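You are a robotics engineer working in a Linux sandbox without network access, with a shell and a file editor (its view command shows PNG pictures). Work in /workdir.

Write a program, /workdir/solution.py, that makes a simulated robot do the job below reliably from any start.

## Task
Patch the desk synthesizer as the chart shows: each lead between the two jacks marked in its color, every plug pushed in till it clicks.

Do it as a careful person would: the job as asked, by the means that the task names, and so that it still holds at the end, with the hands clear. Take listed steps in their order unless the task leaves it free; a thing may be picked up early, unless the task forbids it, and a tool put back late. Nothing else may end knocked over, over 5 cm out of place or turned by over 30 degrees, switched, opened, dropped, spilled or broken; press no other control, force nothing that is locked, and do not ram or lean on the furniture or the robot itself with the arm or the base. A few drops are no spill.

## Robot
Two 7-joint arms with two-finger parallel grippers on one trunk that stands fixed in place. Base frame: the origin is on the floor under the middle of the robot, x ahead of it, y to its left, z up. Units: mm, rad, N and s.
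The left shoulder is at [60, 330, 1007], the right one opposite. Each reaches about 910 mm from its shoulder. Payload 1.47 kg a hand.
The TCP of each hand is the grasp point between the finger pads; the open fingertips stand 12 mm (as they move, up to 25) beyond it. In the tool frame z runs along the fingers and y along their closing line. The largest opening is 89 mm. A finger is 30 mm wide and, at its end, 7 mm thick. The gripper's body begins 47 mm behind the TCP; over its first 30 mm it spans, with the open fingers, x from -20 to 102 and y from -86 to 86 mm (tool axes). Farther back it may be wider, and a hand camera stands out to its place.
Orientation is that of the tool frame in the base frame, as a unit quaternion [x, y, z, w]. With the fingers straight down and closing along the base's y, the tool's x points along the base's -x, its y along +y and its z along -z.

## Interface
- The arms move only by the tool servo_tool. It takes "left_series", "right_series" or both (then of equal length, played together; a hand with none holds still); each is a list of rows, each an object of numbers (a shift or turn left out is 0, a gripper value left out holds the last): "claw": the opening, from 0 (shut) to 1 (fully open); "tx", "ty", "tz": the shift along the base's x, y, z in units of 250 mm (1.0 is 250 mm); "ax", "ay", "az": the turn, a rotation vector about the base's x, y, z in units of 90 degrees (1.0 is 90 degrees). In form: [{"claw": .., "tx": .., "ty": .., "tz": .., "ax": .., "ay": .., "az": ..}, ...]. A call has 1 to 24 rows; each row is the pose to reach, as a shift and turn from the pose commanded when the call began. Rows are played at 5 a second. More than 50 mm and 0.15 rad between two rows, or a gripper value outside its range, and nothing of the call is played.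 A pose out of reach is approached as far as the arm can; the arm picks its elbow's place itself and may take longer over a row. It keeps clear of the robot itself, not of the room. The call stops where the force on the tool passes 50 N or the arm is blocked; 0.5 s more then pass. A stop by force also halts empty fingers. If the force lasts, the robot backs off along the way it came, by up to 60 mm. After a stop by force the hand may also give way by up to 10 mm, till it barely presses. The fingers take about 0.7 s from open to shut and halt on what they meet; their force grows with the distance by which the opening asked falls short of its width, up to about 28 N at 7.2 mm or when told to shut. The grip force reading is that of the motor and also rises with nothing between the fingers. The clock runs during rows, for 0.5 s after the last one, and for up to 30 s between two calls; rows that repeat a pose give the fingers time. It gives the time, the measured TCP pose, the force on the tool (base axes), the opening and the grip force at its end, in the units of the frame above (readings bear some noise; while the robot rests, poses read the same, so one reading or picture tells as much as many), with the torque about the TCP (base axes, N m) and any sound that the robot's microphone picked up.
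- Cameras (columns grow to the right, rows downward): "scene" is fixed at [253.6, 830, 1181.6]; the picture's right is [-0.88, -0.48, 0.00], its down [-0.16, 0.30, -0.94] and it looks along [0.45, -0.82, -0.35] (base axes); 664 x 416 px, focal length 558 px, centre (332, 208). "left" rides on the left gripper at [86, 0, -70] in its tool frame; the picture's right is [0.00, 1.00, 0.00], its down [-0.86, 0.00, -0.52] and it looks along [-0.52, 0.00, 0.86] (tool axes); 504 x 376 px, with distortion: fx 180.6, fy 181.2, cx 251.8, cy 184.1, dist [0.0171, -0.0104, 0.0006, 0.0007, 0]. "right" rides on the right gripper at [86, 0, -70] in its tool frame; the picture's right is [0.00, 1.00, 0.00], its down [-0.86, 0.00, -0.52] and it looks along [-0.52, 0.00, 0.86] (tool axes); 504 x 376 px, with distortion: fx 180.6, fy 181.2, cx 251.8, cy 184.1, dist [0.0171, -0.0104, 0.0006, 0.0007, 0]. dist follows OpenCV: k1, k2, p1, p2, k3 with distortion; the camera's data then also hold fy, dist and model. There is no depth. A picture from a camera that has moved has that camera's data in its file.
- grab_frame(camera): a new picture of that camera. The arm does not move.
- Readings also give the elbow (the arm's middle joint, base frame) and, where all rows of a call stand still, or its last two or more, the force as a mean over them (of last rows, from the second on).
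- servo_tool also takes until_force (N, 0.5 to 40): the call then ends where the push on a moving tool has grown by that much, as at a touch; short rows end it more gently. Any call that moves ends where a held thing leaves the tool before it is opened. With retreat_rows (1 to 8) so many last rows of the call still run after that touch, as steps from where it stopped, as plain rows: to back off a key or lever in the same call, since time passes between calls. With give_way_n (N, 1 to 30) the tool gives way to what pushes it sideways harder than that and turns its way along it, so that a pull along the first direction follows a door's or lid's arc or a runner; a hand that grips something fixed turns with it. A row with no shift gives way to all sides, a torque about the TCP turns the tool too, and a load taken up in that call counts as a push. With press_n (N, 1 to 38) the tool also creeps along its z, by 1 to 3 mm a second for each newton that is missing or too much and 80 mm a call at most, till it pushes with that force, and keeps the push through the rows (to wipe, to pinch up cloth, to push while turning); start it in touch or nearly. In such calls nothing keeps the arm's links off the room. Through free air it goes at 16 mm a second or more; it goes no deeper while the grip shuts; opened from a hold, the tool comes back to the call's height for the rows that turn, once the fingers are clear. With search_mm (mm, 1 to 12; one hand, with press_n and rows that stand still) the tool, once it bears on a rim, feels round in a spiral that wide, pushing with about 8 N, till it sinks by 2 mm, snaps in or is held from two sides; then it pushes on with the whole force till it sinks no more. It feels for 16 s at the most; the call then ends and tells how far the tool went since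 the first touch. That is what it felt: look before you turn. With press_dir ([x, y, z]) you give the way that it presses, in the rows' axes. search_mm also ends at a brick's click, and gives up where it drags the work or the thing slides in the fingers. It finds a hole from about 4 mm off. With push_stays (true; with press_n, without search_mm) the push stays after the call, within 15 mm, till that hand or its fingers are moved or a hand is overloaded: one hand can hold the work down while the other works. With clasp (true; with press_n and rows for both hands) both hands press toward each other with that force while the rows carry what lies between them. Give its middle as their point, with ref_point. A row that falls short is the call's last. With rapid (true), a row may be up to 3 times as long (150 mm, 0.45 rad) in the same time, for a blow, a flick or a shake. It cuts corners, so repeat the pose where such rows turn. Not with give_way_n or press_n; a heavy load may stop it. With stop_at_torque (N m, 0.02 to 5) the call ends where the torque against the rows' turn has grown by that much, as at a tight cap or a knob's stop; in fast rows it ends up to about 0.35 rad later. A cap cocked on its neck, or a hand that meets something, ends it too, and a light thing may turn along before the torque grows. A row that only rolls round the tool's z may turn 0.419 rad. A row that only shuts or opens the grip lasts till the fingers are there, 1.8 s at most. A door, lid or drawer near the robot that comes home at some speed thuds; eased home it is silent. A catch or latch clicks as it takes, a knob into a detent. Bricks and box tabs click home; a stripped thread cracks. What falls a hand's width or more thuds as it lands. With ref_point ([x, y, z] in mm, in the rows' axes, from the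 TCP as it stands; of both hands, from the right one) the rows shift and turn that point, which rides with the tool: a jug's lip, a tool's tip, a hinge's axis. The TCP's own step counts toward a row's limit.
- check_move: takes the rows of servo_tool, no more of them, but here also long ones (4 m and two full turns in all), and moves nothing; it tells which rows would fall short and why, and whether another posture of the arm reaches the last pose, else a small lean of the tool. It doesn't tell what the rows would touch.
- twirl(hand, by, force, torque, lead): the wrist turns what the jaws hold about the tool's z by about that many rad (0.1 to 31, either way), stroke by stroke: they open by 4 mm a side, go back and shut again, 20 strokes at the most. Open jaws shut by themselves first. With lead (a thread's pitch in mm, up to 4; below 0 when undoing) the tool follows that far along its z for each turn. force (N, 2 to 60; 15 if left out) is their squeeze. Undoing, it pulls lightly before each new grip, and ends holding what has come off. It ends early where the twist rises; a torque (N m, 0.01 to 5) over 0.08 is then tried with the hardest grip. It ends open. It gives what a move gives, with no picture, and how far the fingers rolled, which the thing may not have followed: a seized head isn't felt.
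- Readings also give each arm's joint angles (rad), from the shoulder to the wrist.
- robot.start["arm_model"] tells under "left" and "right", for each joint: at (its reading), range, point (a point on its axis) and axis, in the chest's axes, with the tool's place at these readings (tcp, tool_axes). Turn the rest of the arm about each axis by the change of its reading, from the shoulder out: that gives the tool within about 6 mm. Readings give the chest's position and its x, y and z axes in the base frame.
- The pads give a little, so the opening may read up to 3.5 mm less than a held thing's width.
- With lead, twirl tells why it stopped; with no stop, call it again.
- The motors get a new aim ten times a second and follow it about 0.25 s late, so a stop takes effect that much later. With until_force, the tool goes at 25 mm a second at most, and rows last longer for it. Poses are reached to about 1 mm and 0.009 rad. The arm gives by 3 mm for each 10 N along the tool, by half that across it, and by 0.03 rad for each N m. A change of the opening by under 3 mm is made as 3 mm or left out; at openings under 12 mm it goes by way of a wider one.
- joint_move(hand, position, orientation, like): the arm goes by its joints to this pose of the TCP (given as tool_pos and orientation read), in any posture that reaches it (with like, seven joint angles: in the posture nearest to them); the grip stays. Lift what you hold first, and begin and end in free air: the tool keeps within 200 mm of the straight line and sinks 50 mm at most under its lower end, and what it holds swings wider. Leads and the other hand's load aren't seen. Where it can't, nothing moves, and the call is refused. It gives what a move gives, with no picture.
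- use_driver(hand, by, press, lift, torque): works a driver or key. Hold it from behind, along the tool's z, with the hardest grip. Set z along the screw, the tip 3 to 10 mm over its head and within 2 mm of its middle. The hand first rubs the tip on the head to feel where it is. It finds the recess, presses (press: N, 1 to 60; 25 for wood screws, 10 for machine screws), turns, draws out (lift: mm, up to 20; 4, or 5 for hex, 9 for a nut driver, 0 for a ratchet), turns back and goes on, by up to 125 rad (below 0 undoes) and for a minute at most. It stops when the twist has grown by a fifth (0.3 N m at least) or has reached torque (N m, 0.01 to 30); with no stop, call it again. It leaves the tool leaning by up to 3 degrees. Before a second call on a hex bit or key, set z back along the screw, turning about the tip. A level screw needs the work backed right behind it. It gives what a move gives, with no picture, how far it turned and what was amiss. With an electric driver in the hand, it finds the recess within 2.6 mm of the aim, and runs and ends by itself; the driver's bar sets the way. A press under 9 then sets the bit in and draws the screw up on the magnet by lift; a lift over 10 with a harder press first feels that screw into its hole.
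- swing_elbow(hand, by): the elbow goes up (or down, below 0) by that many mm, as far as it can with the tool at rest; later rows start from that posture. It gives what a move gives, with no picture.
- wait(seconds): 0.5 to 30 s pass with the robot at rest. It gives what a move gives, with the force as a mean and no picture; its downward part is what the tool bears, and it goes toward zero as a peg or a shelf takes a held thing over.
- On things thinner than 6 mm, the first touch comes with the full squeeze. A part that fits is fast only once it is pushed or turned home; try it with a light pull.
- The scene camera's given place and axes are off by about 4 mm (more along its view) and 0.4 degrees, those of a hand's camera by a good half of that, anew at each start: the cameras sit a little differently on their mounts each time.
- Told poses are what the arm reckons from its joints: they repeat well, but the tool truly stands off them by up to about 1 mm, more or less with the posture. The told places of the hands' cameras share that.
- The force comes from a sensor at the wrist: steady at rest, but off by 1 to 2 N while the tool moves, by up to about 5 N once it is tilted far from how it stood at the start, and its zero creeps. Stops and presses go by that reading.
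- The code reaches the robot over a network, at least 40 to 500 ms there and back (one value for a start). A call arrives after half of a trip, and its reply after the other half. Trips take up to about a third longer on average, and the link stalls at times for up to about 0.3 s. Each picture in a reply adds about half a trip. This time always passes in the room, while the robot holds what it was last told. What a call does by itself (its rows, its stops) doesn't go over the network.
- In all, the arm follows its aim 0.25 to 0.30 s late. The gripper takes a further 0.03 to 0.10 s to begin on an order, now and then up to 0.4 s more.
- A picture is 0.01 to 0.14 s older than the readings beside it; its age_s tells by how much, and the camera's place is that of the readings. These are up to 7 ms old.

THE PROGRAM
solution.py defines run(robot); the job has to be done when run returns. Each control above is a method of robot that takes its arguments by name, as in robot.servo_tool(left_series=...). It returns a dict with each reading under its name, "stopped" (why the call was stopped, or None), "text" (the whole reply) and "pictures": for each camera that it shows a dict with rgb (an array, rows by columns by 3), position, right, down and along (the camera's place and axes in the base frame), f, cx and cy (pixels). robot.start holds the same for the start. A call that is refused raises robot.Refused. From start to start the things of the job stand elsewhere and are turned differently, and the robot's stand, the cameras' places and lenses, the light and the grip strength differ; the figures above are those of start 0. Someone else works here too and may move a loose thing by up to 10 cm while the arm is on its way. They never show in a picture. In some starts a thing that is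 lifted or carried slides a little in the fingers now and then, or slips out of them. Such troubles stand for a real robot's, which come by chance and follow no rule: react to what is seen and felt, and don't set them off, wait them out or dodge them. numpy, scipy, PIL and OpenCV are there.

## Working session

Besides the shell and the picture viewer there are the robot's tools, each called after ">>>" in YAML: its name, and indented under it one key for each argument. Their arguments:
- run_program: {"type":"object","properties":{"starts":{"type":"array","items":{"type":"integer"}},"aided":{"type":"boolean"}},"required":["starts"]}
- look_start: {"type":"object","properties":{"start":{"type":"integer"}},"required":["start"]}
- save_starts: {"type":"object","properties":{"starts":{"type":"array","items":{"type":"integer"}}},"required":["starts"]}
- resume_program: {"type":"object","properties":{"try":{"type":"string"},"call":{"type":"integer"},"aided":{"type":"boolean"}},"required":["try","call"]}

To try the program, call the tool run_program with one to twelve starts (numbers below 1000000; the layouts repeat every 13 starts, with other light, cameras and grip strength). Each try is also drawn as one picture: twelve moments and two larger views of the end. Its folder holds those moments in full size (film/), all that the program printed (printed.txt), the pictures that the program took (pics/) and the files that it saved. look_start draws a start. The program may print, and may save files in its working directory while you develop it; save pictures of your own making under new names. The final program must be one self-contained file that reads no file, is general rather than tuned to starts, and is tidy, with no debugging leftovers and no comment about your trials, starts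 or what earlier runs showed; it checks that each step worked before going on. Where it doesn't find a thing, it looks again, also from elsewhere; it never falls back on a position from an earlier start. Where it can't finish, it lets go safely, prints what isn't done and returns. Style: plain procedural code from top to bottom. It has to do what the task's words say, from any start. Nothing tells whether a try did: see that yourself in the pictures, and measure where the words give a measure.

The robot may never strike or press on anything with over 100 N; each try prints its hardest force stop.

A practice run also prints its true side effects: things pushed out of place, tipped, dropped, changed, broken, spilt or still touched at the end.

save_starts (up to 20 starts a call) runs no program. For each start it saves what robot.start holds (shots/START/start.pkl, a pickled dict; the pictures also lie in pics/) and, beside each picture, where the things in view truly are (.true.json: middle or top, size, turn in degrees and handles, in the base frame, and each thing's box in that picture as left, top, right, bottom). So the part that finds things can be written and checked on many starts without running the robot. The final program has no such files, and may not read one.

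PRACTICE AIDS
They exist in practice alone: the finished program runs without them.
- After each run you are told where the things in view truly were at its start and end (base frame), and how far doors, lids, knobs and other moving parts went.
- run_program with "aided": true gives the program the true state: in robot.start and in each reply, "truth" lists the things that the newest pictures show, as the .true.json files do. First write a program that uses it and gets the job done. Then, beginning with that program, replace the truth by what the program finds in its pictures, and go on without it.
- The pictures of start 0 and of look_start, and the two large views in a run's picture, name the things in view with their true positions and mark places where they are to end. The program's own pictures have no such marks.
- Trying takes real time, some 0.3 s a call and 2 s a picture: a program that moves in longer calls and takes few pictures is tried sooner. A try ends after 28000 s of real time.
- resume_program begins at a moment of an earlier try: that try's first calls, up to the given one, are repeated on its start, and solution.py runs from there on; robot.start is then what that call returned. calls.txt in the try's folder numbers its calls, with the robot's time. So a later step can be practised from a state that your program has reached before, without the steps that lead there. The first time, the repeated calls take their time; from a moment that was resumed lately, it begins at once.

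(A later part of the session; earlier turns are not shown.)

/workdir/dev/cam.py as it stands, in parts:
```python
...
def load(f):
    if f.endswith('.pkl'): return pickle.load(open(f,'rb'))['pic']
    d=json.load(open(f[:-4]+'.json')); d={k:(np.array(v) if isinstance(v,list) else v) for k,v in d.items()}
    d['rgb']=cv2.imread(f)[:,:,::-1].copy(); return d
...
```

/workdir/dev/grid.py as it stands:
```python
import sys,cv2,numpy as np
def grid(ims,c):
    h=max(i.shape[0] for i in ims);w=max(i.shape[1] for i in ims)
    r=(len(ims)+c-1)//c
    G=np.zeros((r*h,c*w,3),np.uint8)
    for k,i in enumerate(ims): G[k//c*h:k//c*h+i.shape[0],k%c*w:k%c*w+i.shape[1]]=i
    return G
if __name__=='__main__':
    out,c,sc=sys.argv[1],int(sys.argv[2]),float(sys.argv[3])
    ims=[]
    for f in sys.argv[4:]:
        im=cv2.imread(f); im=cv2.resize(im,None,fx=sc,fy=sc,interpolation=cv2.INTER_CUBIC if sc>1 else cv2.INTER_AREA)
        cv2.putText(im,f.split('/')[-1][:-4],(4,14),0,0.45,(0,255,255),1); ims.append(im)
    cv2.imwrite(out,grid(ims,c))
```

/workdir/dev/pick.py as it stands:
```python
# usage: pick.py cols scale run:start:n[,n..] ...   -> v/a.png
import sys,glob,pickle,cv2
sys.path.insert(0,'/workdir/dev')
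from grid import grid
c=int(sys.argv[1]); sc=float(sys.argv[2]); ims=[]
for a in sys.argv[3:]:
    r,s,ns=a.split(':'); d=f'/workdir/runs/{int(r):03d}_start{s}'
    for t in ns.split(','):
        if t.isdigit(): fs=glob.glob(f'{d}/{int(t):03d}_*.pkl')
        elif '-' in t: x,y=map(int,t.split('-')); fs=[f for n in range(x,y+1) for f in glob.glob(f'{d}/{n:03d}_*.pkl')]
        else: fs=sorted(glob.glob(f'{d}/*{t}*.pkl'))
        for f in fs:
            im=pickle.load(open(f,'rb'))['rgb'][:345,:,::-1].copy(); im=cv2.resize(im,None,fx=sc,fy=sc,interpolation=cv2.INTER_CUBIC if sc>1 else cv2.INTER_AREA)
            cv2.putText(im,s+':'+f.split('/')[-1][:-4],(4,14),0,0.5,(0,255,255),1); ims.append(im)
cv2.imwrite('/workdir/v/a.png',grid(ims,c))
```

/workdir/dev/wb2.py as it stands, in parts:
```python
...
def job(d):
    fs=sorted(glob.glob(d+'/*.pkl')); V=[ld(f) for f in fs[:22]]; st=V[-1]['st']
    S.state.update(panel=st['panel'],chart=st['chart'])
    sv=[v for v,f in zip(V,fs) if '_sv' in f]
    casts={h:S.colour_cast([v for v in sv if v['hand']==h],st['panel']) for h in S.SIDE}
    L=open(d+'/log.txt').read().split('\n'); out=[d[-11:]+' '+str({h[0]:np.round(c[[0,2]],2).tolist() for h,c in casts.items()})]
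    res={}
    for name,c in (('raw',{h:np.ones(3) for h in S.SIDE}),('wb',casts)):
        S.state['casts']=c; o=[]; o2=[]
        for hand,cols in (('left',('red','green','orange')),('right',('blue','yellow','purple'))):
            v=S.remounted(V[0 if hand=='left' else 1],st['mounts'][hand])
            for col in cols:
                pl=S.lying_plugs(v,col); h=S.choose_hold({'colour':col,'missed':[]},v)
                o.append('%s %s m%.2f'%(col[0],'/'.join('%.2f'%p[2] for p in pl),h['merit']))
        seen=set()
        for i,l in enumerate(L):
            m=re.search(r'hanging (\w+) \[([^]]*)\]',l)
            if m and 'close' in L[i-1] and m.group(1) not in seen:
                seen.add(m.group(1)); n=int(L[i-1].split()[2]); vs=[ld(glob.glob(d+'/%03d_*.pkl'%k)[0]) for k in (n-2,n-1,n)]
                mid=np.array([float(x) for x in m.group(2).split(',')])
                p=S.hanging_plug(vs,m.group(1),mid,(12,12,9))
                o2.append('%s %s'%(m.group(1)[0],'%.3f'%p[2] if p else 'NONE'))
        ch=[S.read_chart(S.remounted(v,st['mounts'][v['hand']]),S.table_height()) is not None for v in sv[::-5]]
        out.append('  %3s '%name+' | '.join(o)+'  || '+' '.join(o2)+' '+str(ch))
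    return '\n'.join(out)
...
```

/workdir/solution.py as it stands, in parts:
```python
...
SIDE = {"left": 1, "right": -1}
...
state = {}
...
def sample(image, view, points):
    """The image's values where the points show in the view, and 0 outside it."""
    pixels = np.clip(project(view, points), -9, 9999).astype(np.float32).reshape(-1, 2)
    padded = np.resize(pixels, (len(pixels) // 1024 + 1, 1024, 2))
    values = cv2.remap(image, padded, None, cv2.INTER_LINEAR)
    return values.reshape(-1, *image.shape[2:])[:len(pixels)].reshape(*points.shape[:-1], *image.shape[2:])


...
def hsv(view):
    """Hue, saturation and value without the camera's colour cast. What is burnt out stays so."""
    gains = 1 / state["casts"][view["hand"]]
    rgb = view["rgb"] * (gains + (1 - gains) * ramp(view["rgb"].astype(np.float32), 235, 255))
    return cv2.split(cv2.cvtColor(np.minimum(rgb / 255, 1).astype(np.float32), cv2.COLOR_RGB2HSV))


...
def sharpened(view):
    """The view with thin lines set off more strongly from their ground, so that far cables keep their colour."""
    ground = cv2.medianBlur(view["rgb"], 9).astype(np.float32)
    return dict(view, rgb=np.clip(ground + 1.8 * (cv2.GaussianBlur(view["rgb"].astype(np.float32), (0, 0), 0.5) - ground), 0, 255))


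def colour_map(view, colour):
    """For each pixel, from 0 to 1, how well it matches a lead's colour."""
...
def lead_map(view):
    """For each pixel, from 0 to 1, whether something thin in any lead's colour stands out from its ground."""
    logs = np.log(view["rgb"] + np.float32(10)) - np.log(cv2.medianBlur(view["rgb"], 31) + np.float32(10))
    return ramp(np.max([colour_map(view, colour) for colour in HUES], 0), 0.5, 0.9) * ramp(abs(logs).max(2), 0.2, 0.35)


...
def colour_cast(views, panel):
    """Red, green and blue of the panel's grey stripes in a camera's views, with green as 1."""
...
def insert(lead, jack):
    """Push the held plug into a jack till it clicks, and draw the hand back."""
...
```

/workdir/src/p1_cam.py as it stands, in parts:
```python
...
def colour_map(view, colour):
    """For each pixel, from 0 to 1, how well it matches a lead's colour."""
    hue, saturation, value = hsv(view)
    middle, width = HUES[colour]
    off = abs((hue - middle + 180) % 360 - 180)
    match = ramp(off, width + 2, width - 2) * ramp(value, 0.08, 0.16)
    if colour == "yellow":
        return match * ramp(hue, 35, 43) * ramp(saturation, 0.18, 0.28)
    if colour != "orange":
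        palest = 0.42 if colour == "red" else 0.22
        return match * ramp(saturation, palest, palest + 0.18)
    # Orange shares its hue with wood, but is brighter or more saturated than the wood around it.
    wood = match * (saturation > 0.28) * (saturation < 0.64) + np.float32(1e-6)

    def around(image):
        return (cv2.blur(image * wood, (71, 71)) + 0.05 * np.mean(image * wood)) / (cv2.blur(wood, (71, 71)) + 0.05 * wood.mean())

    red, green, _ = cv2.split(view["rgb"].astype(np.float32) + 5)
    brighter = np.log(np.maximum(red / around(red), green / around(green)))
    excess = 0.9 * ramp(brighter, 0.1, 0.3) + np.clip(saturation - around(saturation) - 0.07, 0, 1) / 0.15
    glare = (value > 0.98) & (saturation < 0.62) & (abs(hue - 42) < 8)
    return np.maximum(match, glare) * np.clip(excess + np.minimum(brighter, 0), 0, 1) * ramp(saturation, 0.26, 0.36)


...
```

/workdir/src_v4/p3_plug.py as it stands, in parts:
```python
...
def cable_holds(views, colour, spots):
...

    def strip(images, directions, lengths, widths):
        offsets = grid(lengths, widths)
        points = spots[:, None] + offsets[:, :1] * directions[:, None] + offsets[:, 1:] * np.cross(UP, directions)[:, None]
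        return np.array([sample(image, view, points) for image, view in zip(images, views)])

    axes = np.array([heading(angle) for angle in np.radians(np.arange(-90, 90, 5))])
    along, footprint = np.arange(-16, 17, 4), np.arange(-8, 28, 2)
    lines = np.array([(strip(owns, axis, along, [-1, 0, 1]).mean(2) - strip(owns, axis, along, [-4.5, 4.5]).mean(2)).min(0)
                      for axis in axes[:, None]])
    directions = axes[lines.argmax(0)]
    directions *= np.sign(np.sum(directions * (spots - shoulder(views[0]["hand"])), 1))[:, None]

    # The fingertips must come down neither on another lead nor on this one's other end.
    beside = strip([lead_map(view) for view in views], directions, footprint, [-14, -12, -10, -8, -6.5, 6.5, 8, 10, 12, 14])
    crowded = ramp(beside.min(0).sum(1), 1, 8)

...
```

```bash
cd /workdir && cat > dev/wb3.py <<'EOF'
import sys,glob,pickle,re,numpy as np,cv2
sys.path.insert(0,'/workdir'); sys.path.insert(0,'/workdir/dev')
import solution as S
from grid import grid
S.LOG=lambda *a:None
ld=lambda f:pickle.load(open(f,'rb'))
ims=[]
for d in sorted(glob.glob('/workdir/runs/03[358]_start*')):
    fs=sorted(glob.glob(d+'/*.pkl')); V=[ld(f) for f in fs[:22]]; st=V[-1]['st']
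    S.state.update(panel=st['panel'],chart=st['chart'])
    sv=[v for v,f in zip(V,fs) if '_sv' in f]
    S.state['casts']={h:S.colour_cast([v for v in sv if v['hand']==h],st['panel']) for h in S.SIDE}
    o=[]
    for v in V[:2]:
        h,s,val=S.hsv(v); sd=S.SIDE[v['hand']]
        pts=S.grid(np.arange(520,850,3),st['panel'][1]+sd*np.arange(220,560,3),[740])
        H=S.sample(h,v,pts); Sa=S.sample(s,v,pts); ok=(Sa>0.25)&(H>10)&(H<50)
        o.append('hue %s sat %s'%(np.percentile(H[ok],[5,50,95]).round(),np.percentile(Sa[ok],[5,50,95]).round(2)))
    print(d[-11:],*o)
    if d[-11:] in ('038_start61','038_start62','038_start59'):
        v=V[1]; ims+=[v['rgb'][:,:,::-1].copy(),cv2.cvtColor((S.colour_map(S.sharpened(v),'yellow')*255).astype(np.uint8),cv2.COLOR_GRAY2BGR),cv2.cvtColor((S.lead_map(v)*255).astype(np.uint8),cv2.COLOR_GRAY2BGR)]
cv2.imwrite('/workdir/v/a.png',grid(ims,3))
EOF
python dev/wb3.py
```

```text
033_start14 hue [23. 27. 30.] sat [0.35 0.4  0.48] hue [25. 28. 35.] sat [0.32 0.37 0.47]
033_start15 hue [23. 28. 30.] sat [0.32 0.36 0.41] hue [25. 29. 32.] sat [0.33 0.37 0.41]
033_start16 hue [24. 28. 31.] sat [0.38 0.41 0.52] hue [26. 28. 31.] sat [0.38 0.41 0.44]
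033_start18 hue [22. 27. 29.] sat [0.35 0.39 0.44] hue [25. 28. 31.] sat [0.34 0.39 0.44]
033_start19 hue [24. 27. 30.] sat [0.37 0.41 0.47] hue [25. 28. 34.] sat [0.35 0.4  0.48]
033_start20 hue [24. 27. 30.] sat [0.39 0.42 0.52] hue [26. 28. 32.] sat [0.37 0.42 0.47]
033_start21 hue [24. 28. 31.] sat [0.35 0.39 0.47] hue [25. 29. 31.] sat [0.34 0.38 0.42]
033_start25 hue [25. 28. 31.] sat [0.39 0.42 0.46] hue [26. 28. 33.] sat [0.36 0.41 0.49]
035_start28 hue [23. 27. 29.] sat [0.34 0.39 0.47] hue [25. 27. 29.] sat [0.33 0.38 0.42]
035_start29 hue [24. 28. 31.] sat [0.39 0.43 0.52] hue [27. 30. 33.] sat [0.38 0.41 0.45]
035_start31 hue [23. 28. 31.] sat [0.35 0.39 0.46] hue [26. 29. 32.] sat [0.36 0.4  0.45]
035_start34 hue [25. 29. 31.] sat [0.4  0.42 0.51] hue [26. 29. 32.] sat [0.37 0.41 0.46]
038_start52 hue [23. 27. 29.] sat [0.32 0.38 0.46] hue [24. 27. 33.] sat [0.31 0.37 0.45]
038_start53 hue [23. 28. 30.] sat [0.37 0.42 0.5 ] hue [27. 29. 35.] sat [0.35 0.41 0.51]
038_start54 hue [24. 28. 30.] sat [0.35 0.38 0.42] hue [25. 28. 31.] sat [0.34 0.38 0.43]
038_start55 hue [23. 27. 29.] sat [0.38 0.42 0.53] hue [26. 29. 33.] sat [0.36 0.4  0.45]
038_start56 hue [24. 28. 30.] sat [0.36 0.39 0.46] hue [26. 29. 33.] sat [0.36 0.39 0.46]
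038_start57 hue [23. 28. 31.] sat [0.36 0.4  0.45] hue [26. 28. 32.] sat [0.35 0.41 0.46]
038_start58 hue [23. 28. 30.] sat [0.37 0.41 0.47] hue [26. 28. 34.] sat [0.35 0.4  0.49]
038_start59 hue [24. 28. 31.] sat [0.35 0.4  0.47] hue [26. 30. 33.] sat [0.32 0.38 0.44]
038_start60 hue [23. 27. 30.] sat [0.35 0.39 0.48] hue [25. 28. 31.] sat [0.34 0.39 0.45]
038_start61 hue [26. 29. 31.] sat [0.4  0.42 0.47] hue [26. 29. 31.] sat [0.38 0.42 0.47]
038_start62 hue [23. 27. 30.] sat [0.38 0.42 0.52] hue [26. 29. 32.] sat [0.36 0.4  0.44]
038_start63 hue [22. 27. 30.] sat [0.38 0.41 0.46] hue [26. 28. 33.] sat [0.38 0.42 0.48]
```

View /workdir/v/a.png

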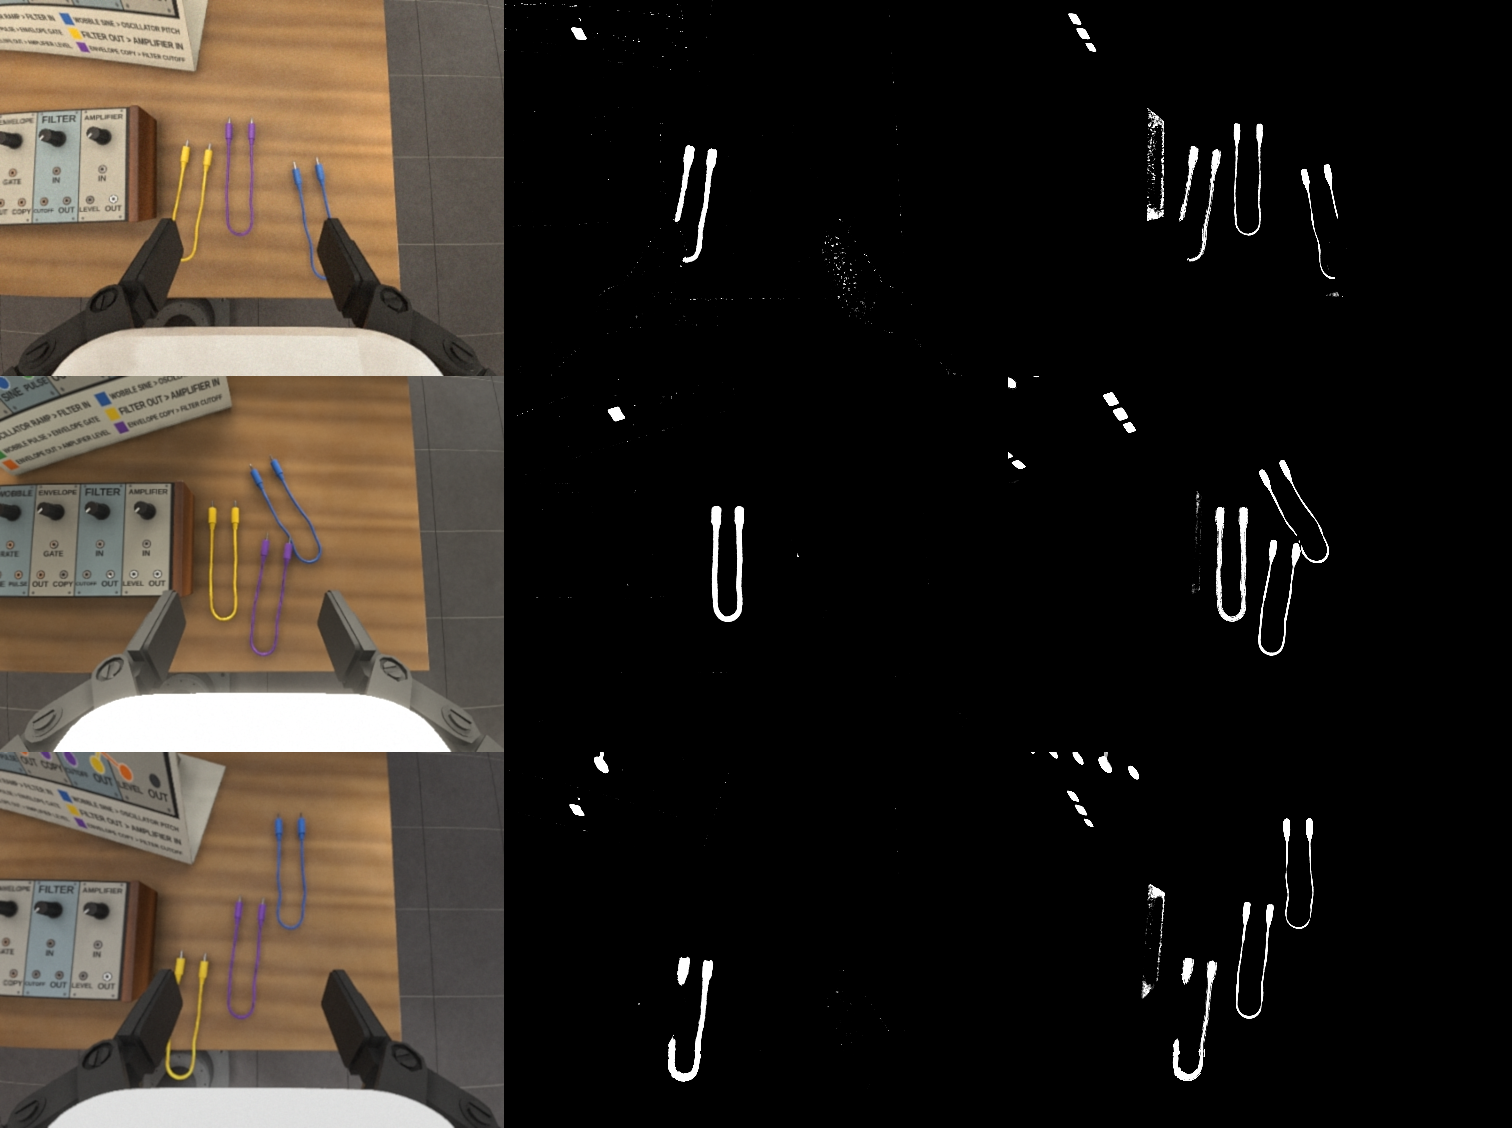

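```bash
cd /workdir && sed -i 's/return match \* ramp(hue, 35, 43)/return match * ramp(hue, 38, 45)/' src/p1_cam.py && sed -i 's/strip(owns, axis, along, \[-4.5, 4.5\])/strip(owns, axis, along, [-5, 5])/' src/p3_plug.py && sh dev/build.sh && sed -i "s/for name,c in (('raw',{h:np.ones(3) for h in S.SIDE}),('wb',casts))/for name,c in (('wb',casts),)/; s/np.round(c\[\[0,2\]\],2).tolist()/str(np.round(c[[0,2]],2))/" dev/wb2.py && time OMP_NUM_THREADS=1 python dev/wb2.py 038 033 035 | grep -v "{"
```

```text
   wb r 0.99/0.99 m0.92 | g 1.00/0.99 m0.33 | o 0.99/0.97 m0.81 | b 0.99/0.98 m0.93 | y 0.98/0.97 m0.86 | p 0.97/0.92 m0.95  || g 0.033 b 0.022 r 0.040 y 0.010 p 0.017 o 0.041 [True, True]
   wb r 0.98/0.96 m0.94 | g 0.98/0.97 m-0.02 | o 0.99/0.98 m0.69 | b 1.00/1.00 m0.91 | y 1.00/1.00 m0.89 | p 1.00/1.00 m0.93  || g 0.041 b 0.042 r 0.034 y 0.029 p 0.029 o 0.022 [True, True]
   wb r 0.99/0.99 m0.94 | g 1.00/0.99 m0.43 | o 0.98/0.94 m0.79 | b 1.00/1.00 m0.48 | y 1.00/0.99 m0.76 | p 0.98/0.98 m0.99  || g 0.022 b 0.025 r 0.027 y 0.015 p 0.020 o 0.042 [True, True]
   wb r 0.96/0.93 m0.62 | g 0.98/0.96 m0.64 | o 0.99/0.98 m-0.08 | b 1.00/0.99 m0.94 | y 0.98/0.97 m0.83 | p 0.99/0.97 m0.39  || g 0.023 b 0.019 r 0.026 y 0.031 p 0.027 o 0.015 [True, True]
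   wb r 0.99/0.97 m0.97 | g 0.99/0.98 m-0.08 | o 1.00/0.98 m0.83 | b 1.00/1.00 m0.92 | y 0.99/0.99 m0.34 | p 1.00/0.99 m0.96  || g 0.025 b 0.022 r 0.023 y 0.030 p 0.024 o 0.030 [True, True]
   wb r 1.00/0.99 m0.51 | g 1.00/1.00 m0.44 | o 0.98/0.98 m0.72 | b 1.00/1.00 m0.96 | y 1.00/1.00 m0.78 | p 1.00/1.00 m0.95  || g 0.022 b 0.025 r 0.023 y 0.021 p 0.021 o 0.059 [True, True]
   wb r 1.00/1.00 m-0.58 | g 1.00/0.98 m-0.02 | o 0.96/0.95 m0.81 | b 0.99/0.96 m0.88 | y 0.99/0.98 m0.82 | p 1.00/1.00 m0.26  || g 0.030 b 0.021 r 0.051 y 0.030 [True, True]
   wb r 1.00/1.00 m-0.06 | g 0.99/0.99 m0.92 | o 0.99/0.97 m0.62 | b 0.93/0.84 m0.91 | y 0.98/0.96 m0.89 | p 0.99/0.98 m0.88  || g 0.030 b 0.031 r 0.023 y 0.051 p 0.021 o 0.037 [True, True]
   wb r 0.99/0.99 m0.92 | g 0.99/0.98 m-0.02 | o 0.99/0.98 m0.58 | b 1.00/1.00 m0.95 | y 0.97/0.97 m0.83 | p 1.00/0.99 m0.97  || g 0.033 b 0.033 r 0.037 y 0.042 p 0.119 o 0.036 [True, True]
   wb r 1.00/0.97 m0.91 | g 1.00/0.99 m0.54 | o 0.96/0.93 m0.74 | b 1.00/1.00 m0.39 | y 1.00/1.00 m0.75 | p 0.96/0.96 m0.96  || g 0.020 b 0.025 r 0.026 y 0.021 p 0.018 o 0.053 [True, True]
   wb r 0.97/0.97 m0.66 | g 0.99/0.97 m0.76 | o 1.00/1.00 m-0.14 | b 1.00/1.00 m0.95 | y 0.99/0.97 m0.85 | p 0.99/0.96 m0.51  || g 0.053 b 0.035 r 0.019 y 0.025 p 0.036 o 0.085 [True, True]
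   wb r 1.00/1.00 m-0.37 | g 1.00/1.00 m-0.01 | o 0.98/0.96 m0.74 | b 0.99/0.99 m0.88 | y 0.99/0.99 m0.79 | p 1.00/1.00 m0.28  || g 0.027 b 0.020 r 0.037 y 0.034 p 0.023 o 0.016 [True, True]
   wb r 1.00/1.00 m0.95 | g 0.98/0.98 m0.92 | o 1.00/0.99 m0.85 | b 1.00/1.00 m0.92 | y 1.00/0.99 m0.85 | p 0.96/0.95 m0.97  || g 0.030 b 0.032 r 0.034 y 0.037 p 0.030 o 0.036 [True, True]
   wb r 1.00/1.00 m0.96 | g 1.00/1.00 m0.46 | o 0.98/0.98 m0.80 | b 1.00/0.99 m0.95 | y 0.99/0.99 m0.74 | p 0.97/0.93 m0.96  || g 0.022 b 0.018 r 0.033 y 0.016 p 0.029 o 0.034 [True, True]
   wb r 1.00/0.99 m0.92 | g 0.99/0.99 m-0.01 | o 0.99/0.99 m0.72 | b 1.00/1.00 m0.95 | y 0.97/0.97 m0.78 | p 1.00/0.99 m0.94  || g 0.031 b 0.033 r 0.026 y 0.035 p 0.023 o 0.032 [True, True]
   wb r 1.00/1.00 m0.97 | g 0.99/0.99 m0.42 | o 0.96/0.93 m0.76 | b 1.00/1.00 m0.43 | y 1.00/0.99 m0.79 | p 0.98/0.98 m0.98  || g 0.023 b 0.022 r 0.027 y 0.016 p 0.020 o 0.030 [True, True]
   wb r 0.99/0.99 m0.68 | g 0.99/0.99 m0.97 | o 1.00/0.99 m0.79 | b 0.96/0.94 m0.97 | y 1.00/1.00 m0.94 | p 1.00/0.99 m0.96  || g 0.029 b 0.066 r 0.030 y 0.044 p 0.026 o 0.022 [True, True]
   wb r 0.97/0.94 m0.73 | g 0.99/0.98 m0.74 | o 0.99/0.99 m-0.19 | b 1.00/1.00 m0.95 | y 0.98/0.97 m0.86 | p 0.99/0.97 m0.41  || g 0.023 b 0.019 r 0.025 y 0.033 p 0.030 o 0.018 [True, True]
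   wb r 0.99/0.97 m0.93 | g 0.99/0.97 m-0.15 | o 0.99/0.99 m0.73 | b 1.00/1.00 m0.92 | y 1.00/0.99 m0.49 | p 1.00/0.99 m0.96  || g 0.028 b 0.024 r 0.022 y 0.023 p 0.021 o 0.039 [True, True]
   wb r 1.00/0.99 m0.40 | g 0.99/0.97 m0.36 | o 1.00/1.00 m0.83 | b 1.00/0.99 m0.87 | y 1.00/1.00 m0.80 | p 1.00/0.99 m0.92  || g 0.025 b 0.018 r 0.021 y 0.020 p 0.019 o 0.029 [True, True]
   wb r 1.00/1.00 m-0.69 | g 1.00/1.00 m-0.01 | o 0.97/0.96 m0.70 | b 0.99/0.98 m0.85 | y 0.98/0.97 m0.84 | p 1.00/1.00 m0.12  || g 0.045 b 0.024 r 0.047 y 0.030 p 0.025 o 0.042 [True, True]
   wb r 1.00/1.00 m0.95 | g 1.00/0.99 m0.82 | o 0.98/0.97 m0.77 | b 0.98/0.97 m0.88 | y 1.00/0.99 m0.61 | p 0.99/0.99 m0.98  || g 0.033 b 0.029 r 0.028 y 0.042 p 0.018 o 0.033 [True, True]
   wb r 1.00/1.00 m0.73 | g 0.99/0.99 m0.36 | o 0.99/0.96 m0.75 | b 1.00/1.00 m0.92 | y 0.99/0.97 m0.56 | p 0.98/0.98 m0.95  || g 0.025 b 0.023 r 0.024 [True, True]
   wb r 0.98/0.97 m0.97 | g 0.99/0.99 m0.95 | o 0.97/0.94 m0.45 | b 1.00/1.00 m0.88 | y 1.00/1.00 m0.86 | p 0.93 m0.94  || g 0.021 b 0.031 r 0.025 y 0.041 p 0.016 o 0.021 [True, True]
real	1m41.734s
user	3m15.897s
sys	0m2.225s
```

```bash
cd /workdir && grep -A1 "close_purple" runs/035_start28/log.txt | grep hanging | head -3;  grep -A1 "close_orange" runs/035_start31/log.txt | grep hanging | head -3; cat > dev/wb4.py <<'EOF'
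import sys,glob,pickle,re,numpy as np,cv2
sys.path.insert(0,'/workdir'); sys.path.insert(0,'/workdir/dev')
import solution as S
from grid import grid
S.LOG=lambda *a:None
ld=lambda f:pickle.load(open(f,'rb'))
ims=[]
for a in sys.argv[1:]:
    r,s,col,tag=a.split(':'); d=f'/workdir/runs/{int(r):03d}_start{s}'
    fs=sorted(glob.glob(d+'/*.pkl')); V=[ld(f) for f in fs[:22]]; st=V[-1]['st']
    sv=[v for v,f in zip(V,fs) if '_sv' in f]
    S.state['casts']={h:S.colour_cast([v for v in sv if v['hand']==h],st['panel']) for h in S.SIDE}
    vs=[ld(f) for f in fs if (tag in f if not tag[0].isdigit() else int(f.split('/')[-1][:3]) in [int(x) for x in tag.split(',')])][:3]
    ims+=[v['rgb'][:250,:,::-1].copy() for v in vs]+[cv2.cvtColor((S.colour_map(v,col)[:250]*255).astype(np.uint8),cv2.COLOR_GRAY2BGR) for v in vs]
cv2.imwrite('/workdir/v/a.png',grid(ims,3))
EOF
python dev/wb4.py 35:28:purple:close_purple 35:31:orange:close_orange
```

```text
 861.3 hanging purple [656.76, -45.22, 1007.4] [-0.03, 0.02, -1.0] 0.13
 876.8 hanging purple [658.99, -43.54, 1003.43] [-0.05, 0.03, -1.0] 0.03 [659.1, -43.55, 1003.29] [-0.02, 0.03, -1.0] 0.05
 930.0 hanging purple [659.14, -41.37, 1001.92] [-0.05, 0.03, -1.0] 0.02
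1329.6 hanging orange [653.86, 52.46, 1010.82] [0.07, -0.02, -1.0] 0.05 [653.79, 52.44, 1011.09] [0.04, -0.02, -1.0] 0.05
1371.8 hanging orange [654.62, -139.03, 952.47] [0.08, -0.24, -0.97] 0.05
```

View /workdir/v/a.png

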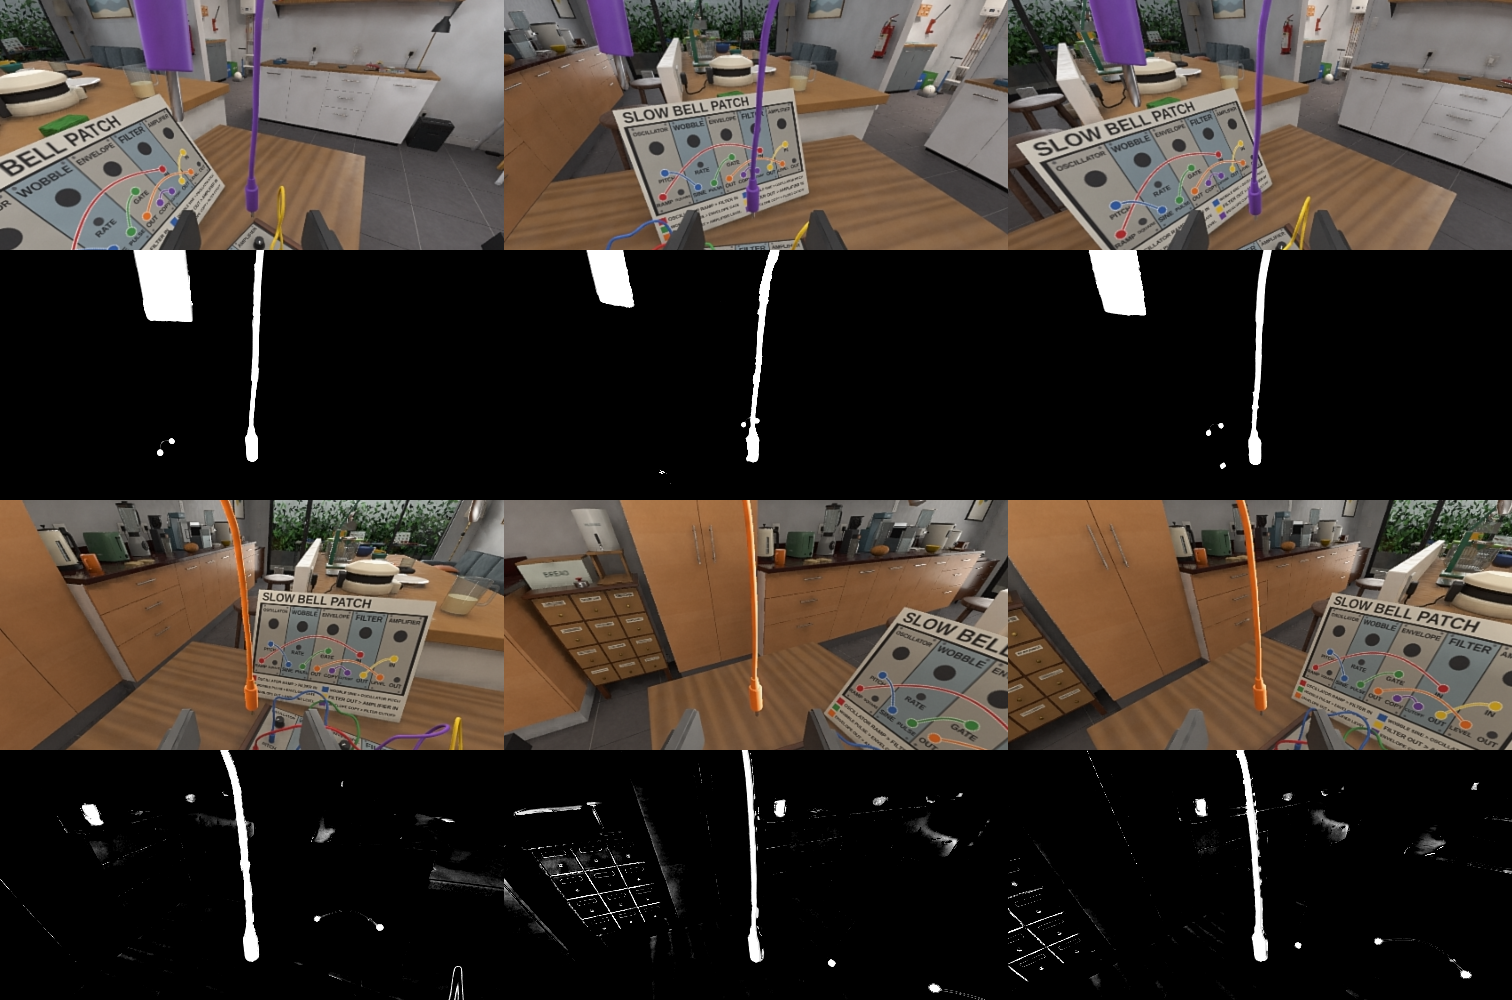

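```bash
cd /workdir && for x in "55 505 580" "57 925 1000" "62 945 1016"; do set -- $x; echo == $1; awk -v a=$2 -v b=$3 '$1>a && $1<b' runs/038_start$1/log.txt | grep -v " panel \|front\|posture\|bent\|design" | sed 's/array//g' | cut -c1-170; done
```

```text
== 55
 506.4 lying yellow []
 506.4 hold left yellow -1.73 inf 56.31 4.0 1 False [546.0, 196.0, 742.19] [0.17, -0.98, 0.0]
 506.4 lying yellow [([704.0, -178.0, 746.2], 1.0), ([712.0, -218.0, 746.2], 1.0)]
 506.4 hold right yellow 0.63 132.19 114.41 4.0 1 False [586.0, -246.0, 742.19] [0.97, 0.26, 0.0]
 512.5 look 80 right table
 512.5 lying yellow [([710.0, -244.0, 746.2], 1.0), ([700.0, -174.0, 746.2], 1.0)]
 512.5 hold right yellow -0.34 81.51 73.75 4.0 1 False [628.0, -208.0, 742.19] [0.91, 0.42, 0.0]
 515.7 look 81 right table
 515.7 lying yellow [([700.0, -174.0, 746.2], 1.0), ([708.0, -242.0, 746.2], 1.0)]
 515.7 hold right yellow -0.33 166.86 111.96 4.0 1 False [548.0, -238.0, 742.19] [0.98, 0.17, 0.0]
 519.9 look 82 right table
 519.9 lying yellow [([706.0, -244.0, 746.2], 0.99), ([696.0, -176.0, 746.2], 0.95)]
 519.9 hold right yellow -0.45 99.75 85.03 4.0 1 False [608.0, -218.0, 742.19] [0.91, 0.42, 0.0]
 523.6 look 83 right table
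 523.6 lying yellow [([712.0, -244.0, 746.2], 1.0), ([698.0, -174.0, 746.2], 0.98)]
 523.6 hold right yellow -0.49 54.28 60.34 4.0 1 False [650.0, -196.0, 742.19] [0.87, 0.5, 0.0]
 528.3 look 84 right near_yellow
 529.9 look 85 right near_yellow
 531.3 look 86 right near_yellow
 531.3 near0 150 0.99
 531.3 near [4.2, 1.62, 6.0] [0.87, 0.5, 0.0] 0.9913404
 536.0    ! servo_tool stopped in row 2 (right hand): the force on the tool changed by as much as was asked; the  None
 536.0 touch [0.98, -0.13, 0.42] [-0.4, 0.1, 0.2]
 537.0 picked 6.4
 540.0 TROUBLE yellow the fingers missed the cable 30.4 16.1
 540.0 look 87 left trouble
 540.0 look 88 right trouble
 540.0 lying yellow []
 540.0 hold left yellow -1.73 inf 56.31 4.0 1 False [546.0, 196.0, 742.19] [0.17, -0.98, 0.0]
 540.0 lying yellow [([712.0, -244.0, 746.2], 1.0), ([698.0, -174.0, 746.2], 0.98)]
 540.0 hold right yellow -0.5 79.64 73.75 4.0 1 False [628.0, -208.0, 742.19] [0.91, 0.42, 0.0]
 545.2 look 89 right table
 545.2 lying yellow [([710.0, -244.0, 746.2], 1.0), ([702.0, -172.0, 746.2], 0.99)]
 545.2 hold right yellow -0.27 80.53 73.49 4.0 1 False [632.0, -208.0, 742.19] [0.87, 0.5, 0.0]
 548.4 look 90 right table
 548.4 lying yellow [([712.0, -244.0, 746.2], 1.0), ([702.0, -174.0, 746.2], 1.0)]
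 548.4 hold right yellow -0.42 168.47 111.39 4.0 1 False [550.0, -238.0, 742.19] [0.98, 0.17, 0.0]
 552.8 look 91 right table
 552.8 lying yellow [([706.0, -244.0, 746.2], 0.98), ([696.0, -176.0, 746.2], 0.95)]
 552.8 hold right yellow -0.43 96.37 106.72 4.0 1 False [612.0, -240.0, 742.19] [1.0, 0.0, 0.0]
 556.5 look 92 right table
 556.5 lying yellow [([706.0, -242.0, 746.2], 0.99), ([698.0, -174.0, 746.2], 0.98)]
 556.5 hold right yellow -0.54 60.5 96.39 4.0 1 False [648.0, -232.0, 742.19] [0.98, -0.17, 0.0]
 561.0 look 93 right near_yellow
 562.5 look 94 right near_yellow
 563.7 look 95 right near_yellow
 563.7 near0 217 0.94
 563.7 near [6.18, -6.38, 15.0] [1.0, 0.0, 0.0] 0.91850024
 568.7    ! servo_tool stopped in row 2 (right hand): the force on the tool changed by as much as was asked; the  None
 568.7 touch [0.3, -0.22, -2.78] [-0.3, 0.1, 1.1]
 570.0 picked 2.9
 571.7 raised 2.9 [-0.2, 0.1, -0.5]
 579.4 look 96 right up_yellow
 579.4 lifted 2.9 [-0.4, 0.1, -0.5] [-0.176, -0.093, 0.222, 1.548, 0.321, 1.126, -1.499]
 579.4 TROUBLE yellow it has to be laid out and taken again 30.4 2.9
 579.4 look 97 left trouble
 579.4 look 98 right trouble
== 57
 928.1 lying orange [([662.0, 338.0, 745.9], 0.98), ([696.0, 302.0, 745.9], 0.97)]
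 928.1 hold left orange -0.19 139.95 128.95 4.0 -1 False [636.0, 222.0, 741.92] [0.0, -1.0, 0.0]
 928.1 lying orange []
 928.1 hold right orange -1.85 inf 51.43 4.0 -1 False [656.0, -330.0, 741.92] [0.09, 1.0, 0.0]
 935.8 look 125 left table
 935.8 lying orange [([698.0, 294.0, 745.9], 0.99), ([682.0, 334.0, 745.9], 0.93)]
 935.8 hold left orange 0.23 138.42 164.36 4.0 1 False [584.0, 234.0, 741.92] [0.94, -0.34, 0.0]
 941.4 look 126 left near_orange
 943.4 look 127 left near_orange
 945.2 look 128 left near_orange
 945.2 near0 27 0.44
 945.2 near [1.19, 17.06, 18.0] [0.97, 0.26, 0.0] 0.44139072
 951.7 touch [0.27, 0.12, -2.51] [-0.7, 0.0, 2.0]
 953.0 picked 0.0
 956.6 TROUBLE orange the fingers missed the cable 16.0 30.4
 956.6 look 129 left trouble
 956.6 look 130 right trouble
 956.6 lying orange [([698.0, 294.0, 745.9], 0.99), ([682.0, 334.0, 745.9], 0.93)]
 956.6 hold left orange 0.01 149.9 192.93 4.0 1 False [558.0, 250.0, 741.92] [0.87, 0.5, 0.0]
 956.6 lying orange []
 956.6 hold right orange -1.85 inf 51.43 4.0 -1 False [656.0, -330.0, 741.92] [0.09, 1.0, 0.0]
 962.7 look 131 left table
 962.7 lying orange [([680.0, 332.0, 745.9], 1.0), ([700.0, 298.0, 745.9], 0.97)]
 962.7 hold left orange 0.64 131.88 225.26 4.0 1 False [558.0, 290.0, 741.92] [0.94, 0.34, 0.0]
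 968.6 look 132 left near_orange
 970.6 look 133 left near_orange
 972.4 look 134 left near_orange
 972.4 near0 122 0.97
 972.4 near [0.0, 0.0, 0.0] [0.94, 0.34, 0.0] 0.96636426
 978.0    ! servo_tool stopped in row 2 (left hand): the force on the tool changed by as much as was asked; the c None
 978.0 touch [-0.42, 0.19, 0.09] [-0.5, -0.3, 0.8]
 979.4 picked 3.2
 981.2 raised 2.9 [-0.3, -0.3, 0.7]
 990.2 look 135 left up_orange
 990.2 lifted 2.9 [-1.7, -0.5, 0.4] [0.047, -0.122, -0.106, 1.599, 0.384, 1.103, -1.651]
== 62
 950.3 lying yellow []
 950.3 hold left yellow -8.11 inf 33.39 114.59 -1 False [784.0, -62.0, 741.93] [0.26, -0.97, 0.0]
 950.3 lying yellow [([746.0, -454.0, 745.9], 1.0), ([654.0, -390.0, 745.9], 0.99)]
 950.3 hold right yellow 0.56 132.15 307.74 4.0 1 False [622.0, -490.0, 741.93] [0.94, 0.34, 0.0]
 955.2 look 178 right table
 955.2 lying yellow [([640.0, -236.0, 745.9], 1.0), ([738.0, -300.0, 745.9], 0.97)]
 955.2 hold right yellow -0.16 163.54 198.34 4.0 1 False [602.0, -380.0, 741.93] [0.97, 0.26, 0.0]
 958.5 look 179 right table
 958.5 lying yellow [([640.0, -236.0, 745.9], 1.0), ([740.0, -298.0, 745.9], 0.99)]
 958.5 hold right yellow -0.43 167.97 196.45 4.0 1 False [598.0, -378.0, 741.93] [0.97, 0.26, 0.0]
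 965.7 look 180 right table
 965.7 lying yellow [([640.0, -236.0, 745.9], 0.98), ([740.0, -300.0, 745.9], 0.87)]
 965.7 hold right yellow 0.55 131.84 142.26 4.0 1 False [556.0, -322.0, 741.93] [-0.0, 1.0, -0.0]
 972.5 look 181 right near_yellow
 973.9 look 182 right near_yellow
 975.1 look 183 right near_yellow
 975.1 near0 202 0.73
 975.1 near [1.17, 2.36, 9.0] [0.09, -1.0, 0.0] 0.7300678
 979.6    ! servo_tool stopped in row 2 (right hand): the force on the tool changed by as much as was asked; the  None
 979.6 touch [-0.26, 0.05, 3.08] [-0.2, 0.3, 0.7]
 980.6    ! servo_tool stopped in row 2 (right hand): the force on the tool changed by as much as was asked; the  None
 980.6 touch [-0.26, 0.05, 3.08] [-0.3, 0.5, 0.5]
 980.6 picked 13.7
 983.8 TROUBLE yellow the fingers missed the cable 88.7 16.7
 983.8 look 184 left trouble
 983.8 look 185 right trouble
 983.8 lying yellow []
 983.8 hold left yellow -8.11 inf 33.39 114.59 -1 False [784.0, -62.0, 741.93] [0.26, -0.97, 0.0]
 983.8 lying yellow [([640.0, -236.0, 745.9], 0.98), ([740.0, -300.0, 745.9], 0.87)]
 983.8 hold right yellow 0.45 133.42 191.45 4.0 1 False [634.0, -374.0, 741.93] [1.0, 0.09, 0.0]
 991.0 look 186 right table
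 991.0 lying yellow [([636.0, -238.0, 745.9], 1.0), ([738.0, -300.0, 745.9], 0.98)]
 991.0 hold right yellow -0.16 161.09 196.28 4.0 1 False [604.0, -378.0, 741.93] [0.97, 0.26, 0.0]
 994.3 look 187 right table
 994.3 lying yellow [([640.0, -236.0, 745.9], 1.0), ([736.0, -300.0, 745.9], 0.99)]
 994.3 hold right yellow -0.21 161.61 196.4 4.0 1 False [600.0, -378.0, 741.93] [0.97, 0.26, 0.0]
 998.6 look 188 right table
 998.6 lying yellow [([640.0, -236.0, 745.9], 0.98), ([736.0, -300.0, 745.9], 0.89)]
 998.6 hold right yellow 0.36 134.22 191.56 4.0 1 False [630.0, -374.0, 741.93] [1.0, 0.09, 0.0]
1003.2 look 189 right near_yellow
1004.6 look 190 right near_yellow
1005.8 look 191 right near_yellow
1005.8 near0 161 0.62
1005.8 near [-2.11, 1.5, 12.0] [0.97, 0.26, 0.0] 0.6192132
1010.6    ! servo_tool stopped in row 2 (right hand): the force on the tool changed by as much as was asked; the  None
1010.6 touch [-0.13, -0.12, 3.18] [0.0, 0.5, 0.7]
1011.7    ! servo_tool stopped in row 2 (right hand): the force on the tool changed by as much as was asked; the  None
1011.7 touch [-0.23, -0.12, 3.18] [-0.3, 0.5, 0.6]
1011.7 picked 13.7
1015.1 TROUBLE yellow the fingers missed the cable 88.7 16.4
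1015.1 look 192 left trouble
1015.1 look 193 right trouble
1015.1 lying yellow []
1015.1 hold left yellow -8.11 inf 33.39 114.59 -1 False [784.0, -62.0, 741.93] [0.26, -0.97, 0.0]
1015.1 lying yellow [([640.0, -236.0, 745.9], 0.98), ([736.0, -300.0, 745.9], 0.89)]
1015.1 hold right yellow 0.09 151.11 196.01 4.0 1 False [614.0, -378.0, 741.93] [0.97, 0.26, 0.0]
```

```bash
cd /workdir && python dev/pick.py 3 1 38:55:2,80,81,86,95 38:57:1,125,128,131 38:62:178,183,191; grep -n "put down" runs/038_start62/log.txt; ls runs/038_start62 | grep laid
```

```text
322: 686.6 put down -423.96
429: 910.8 put down -294.07
123_r_laid.pkl
172_r_laid.pkl
```

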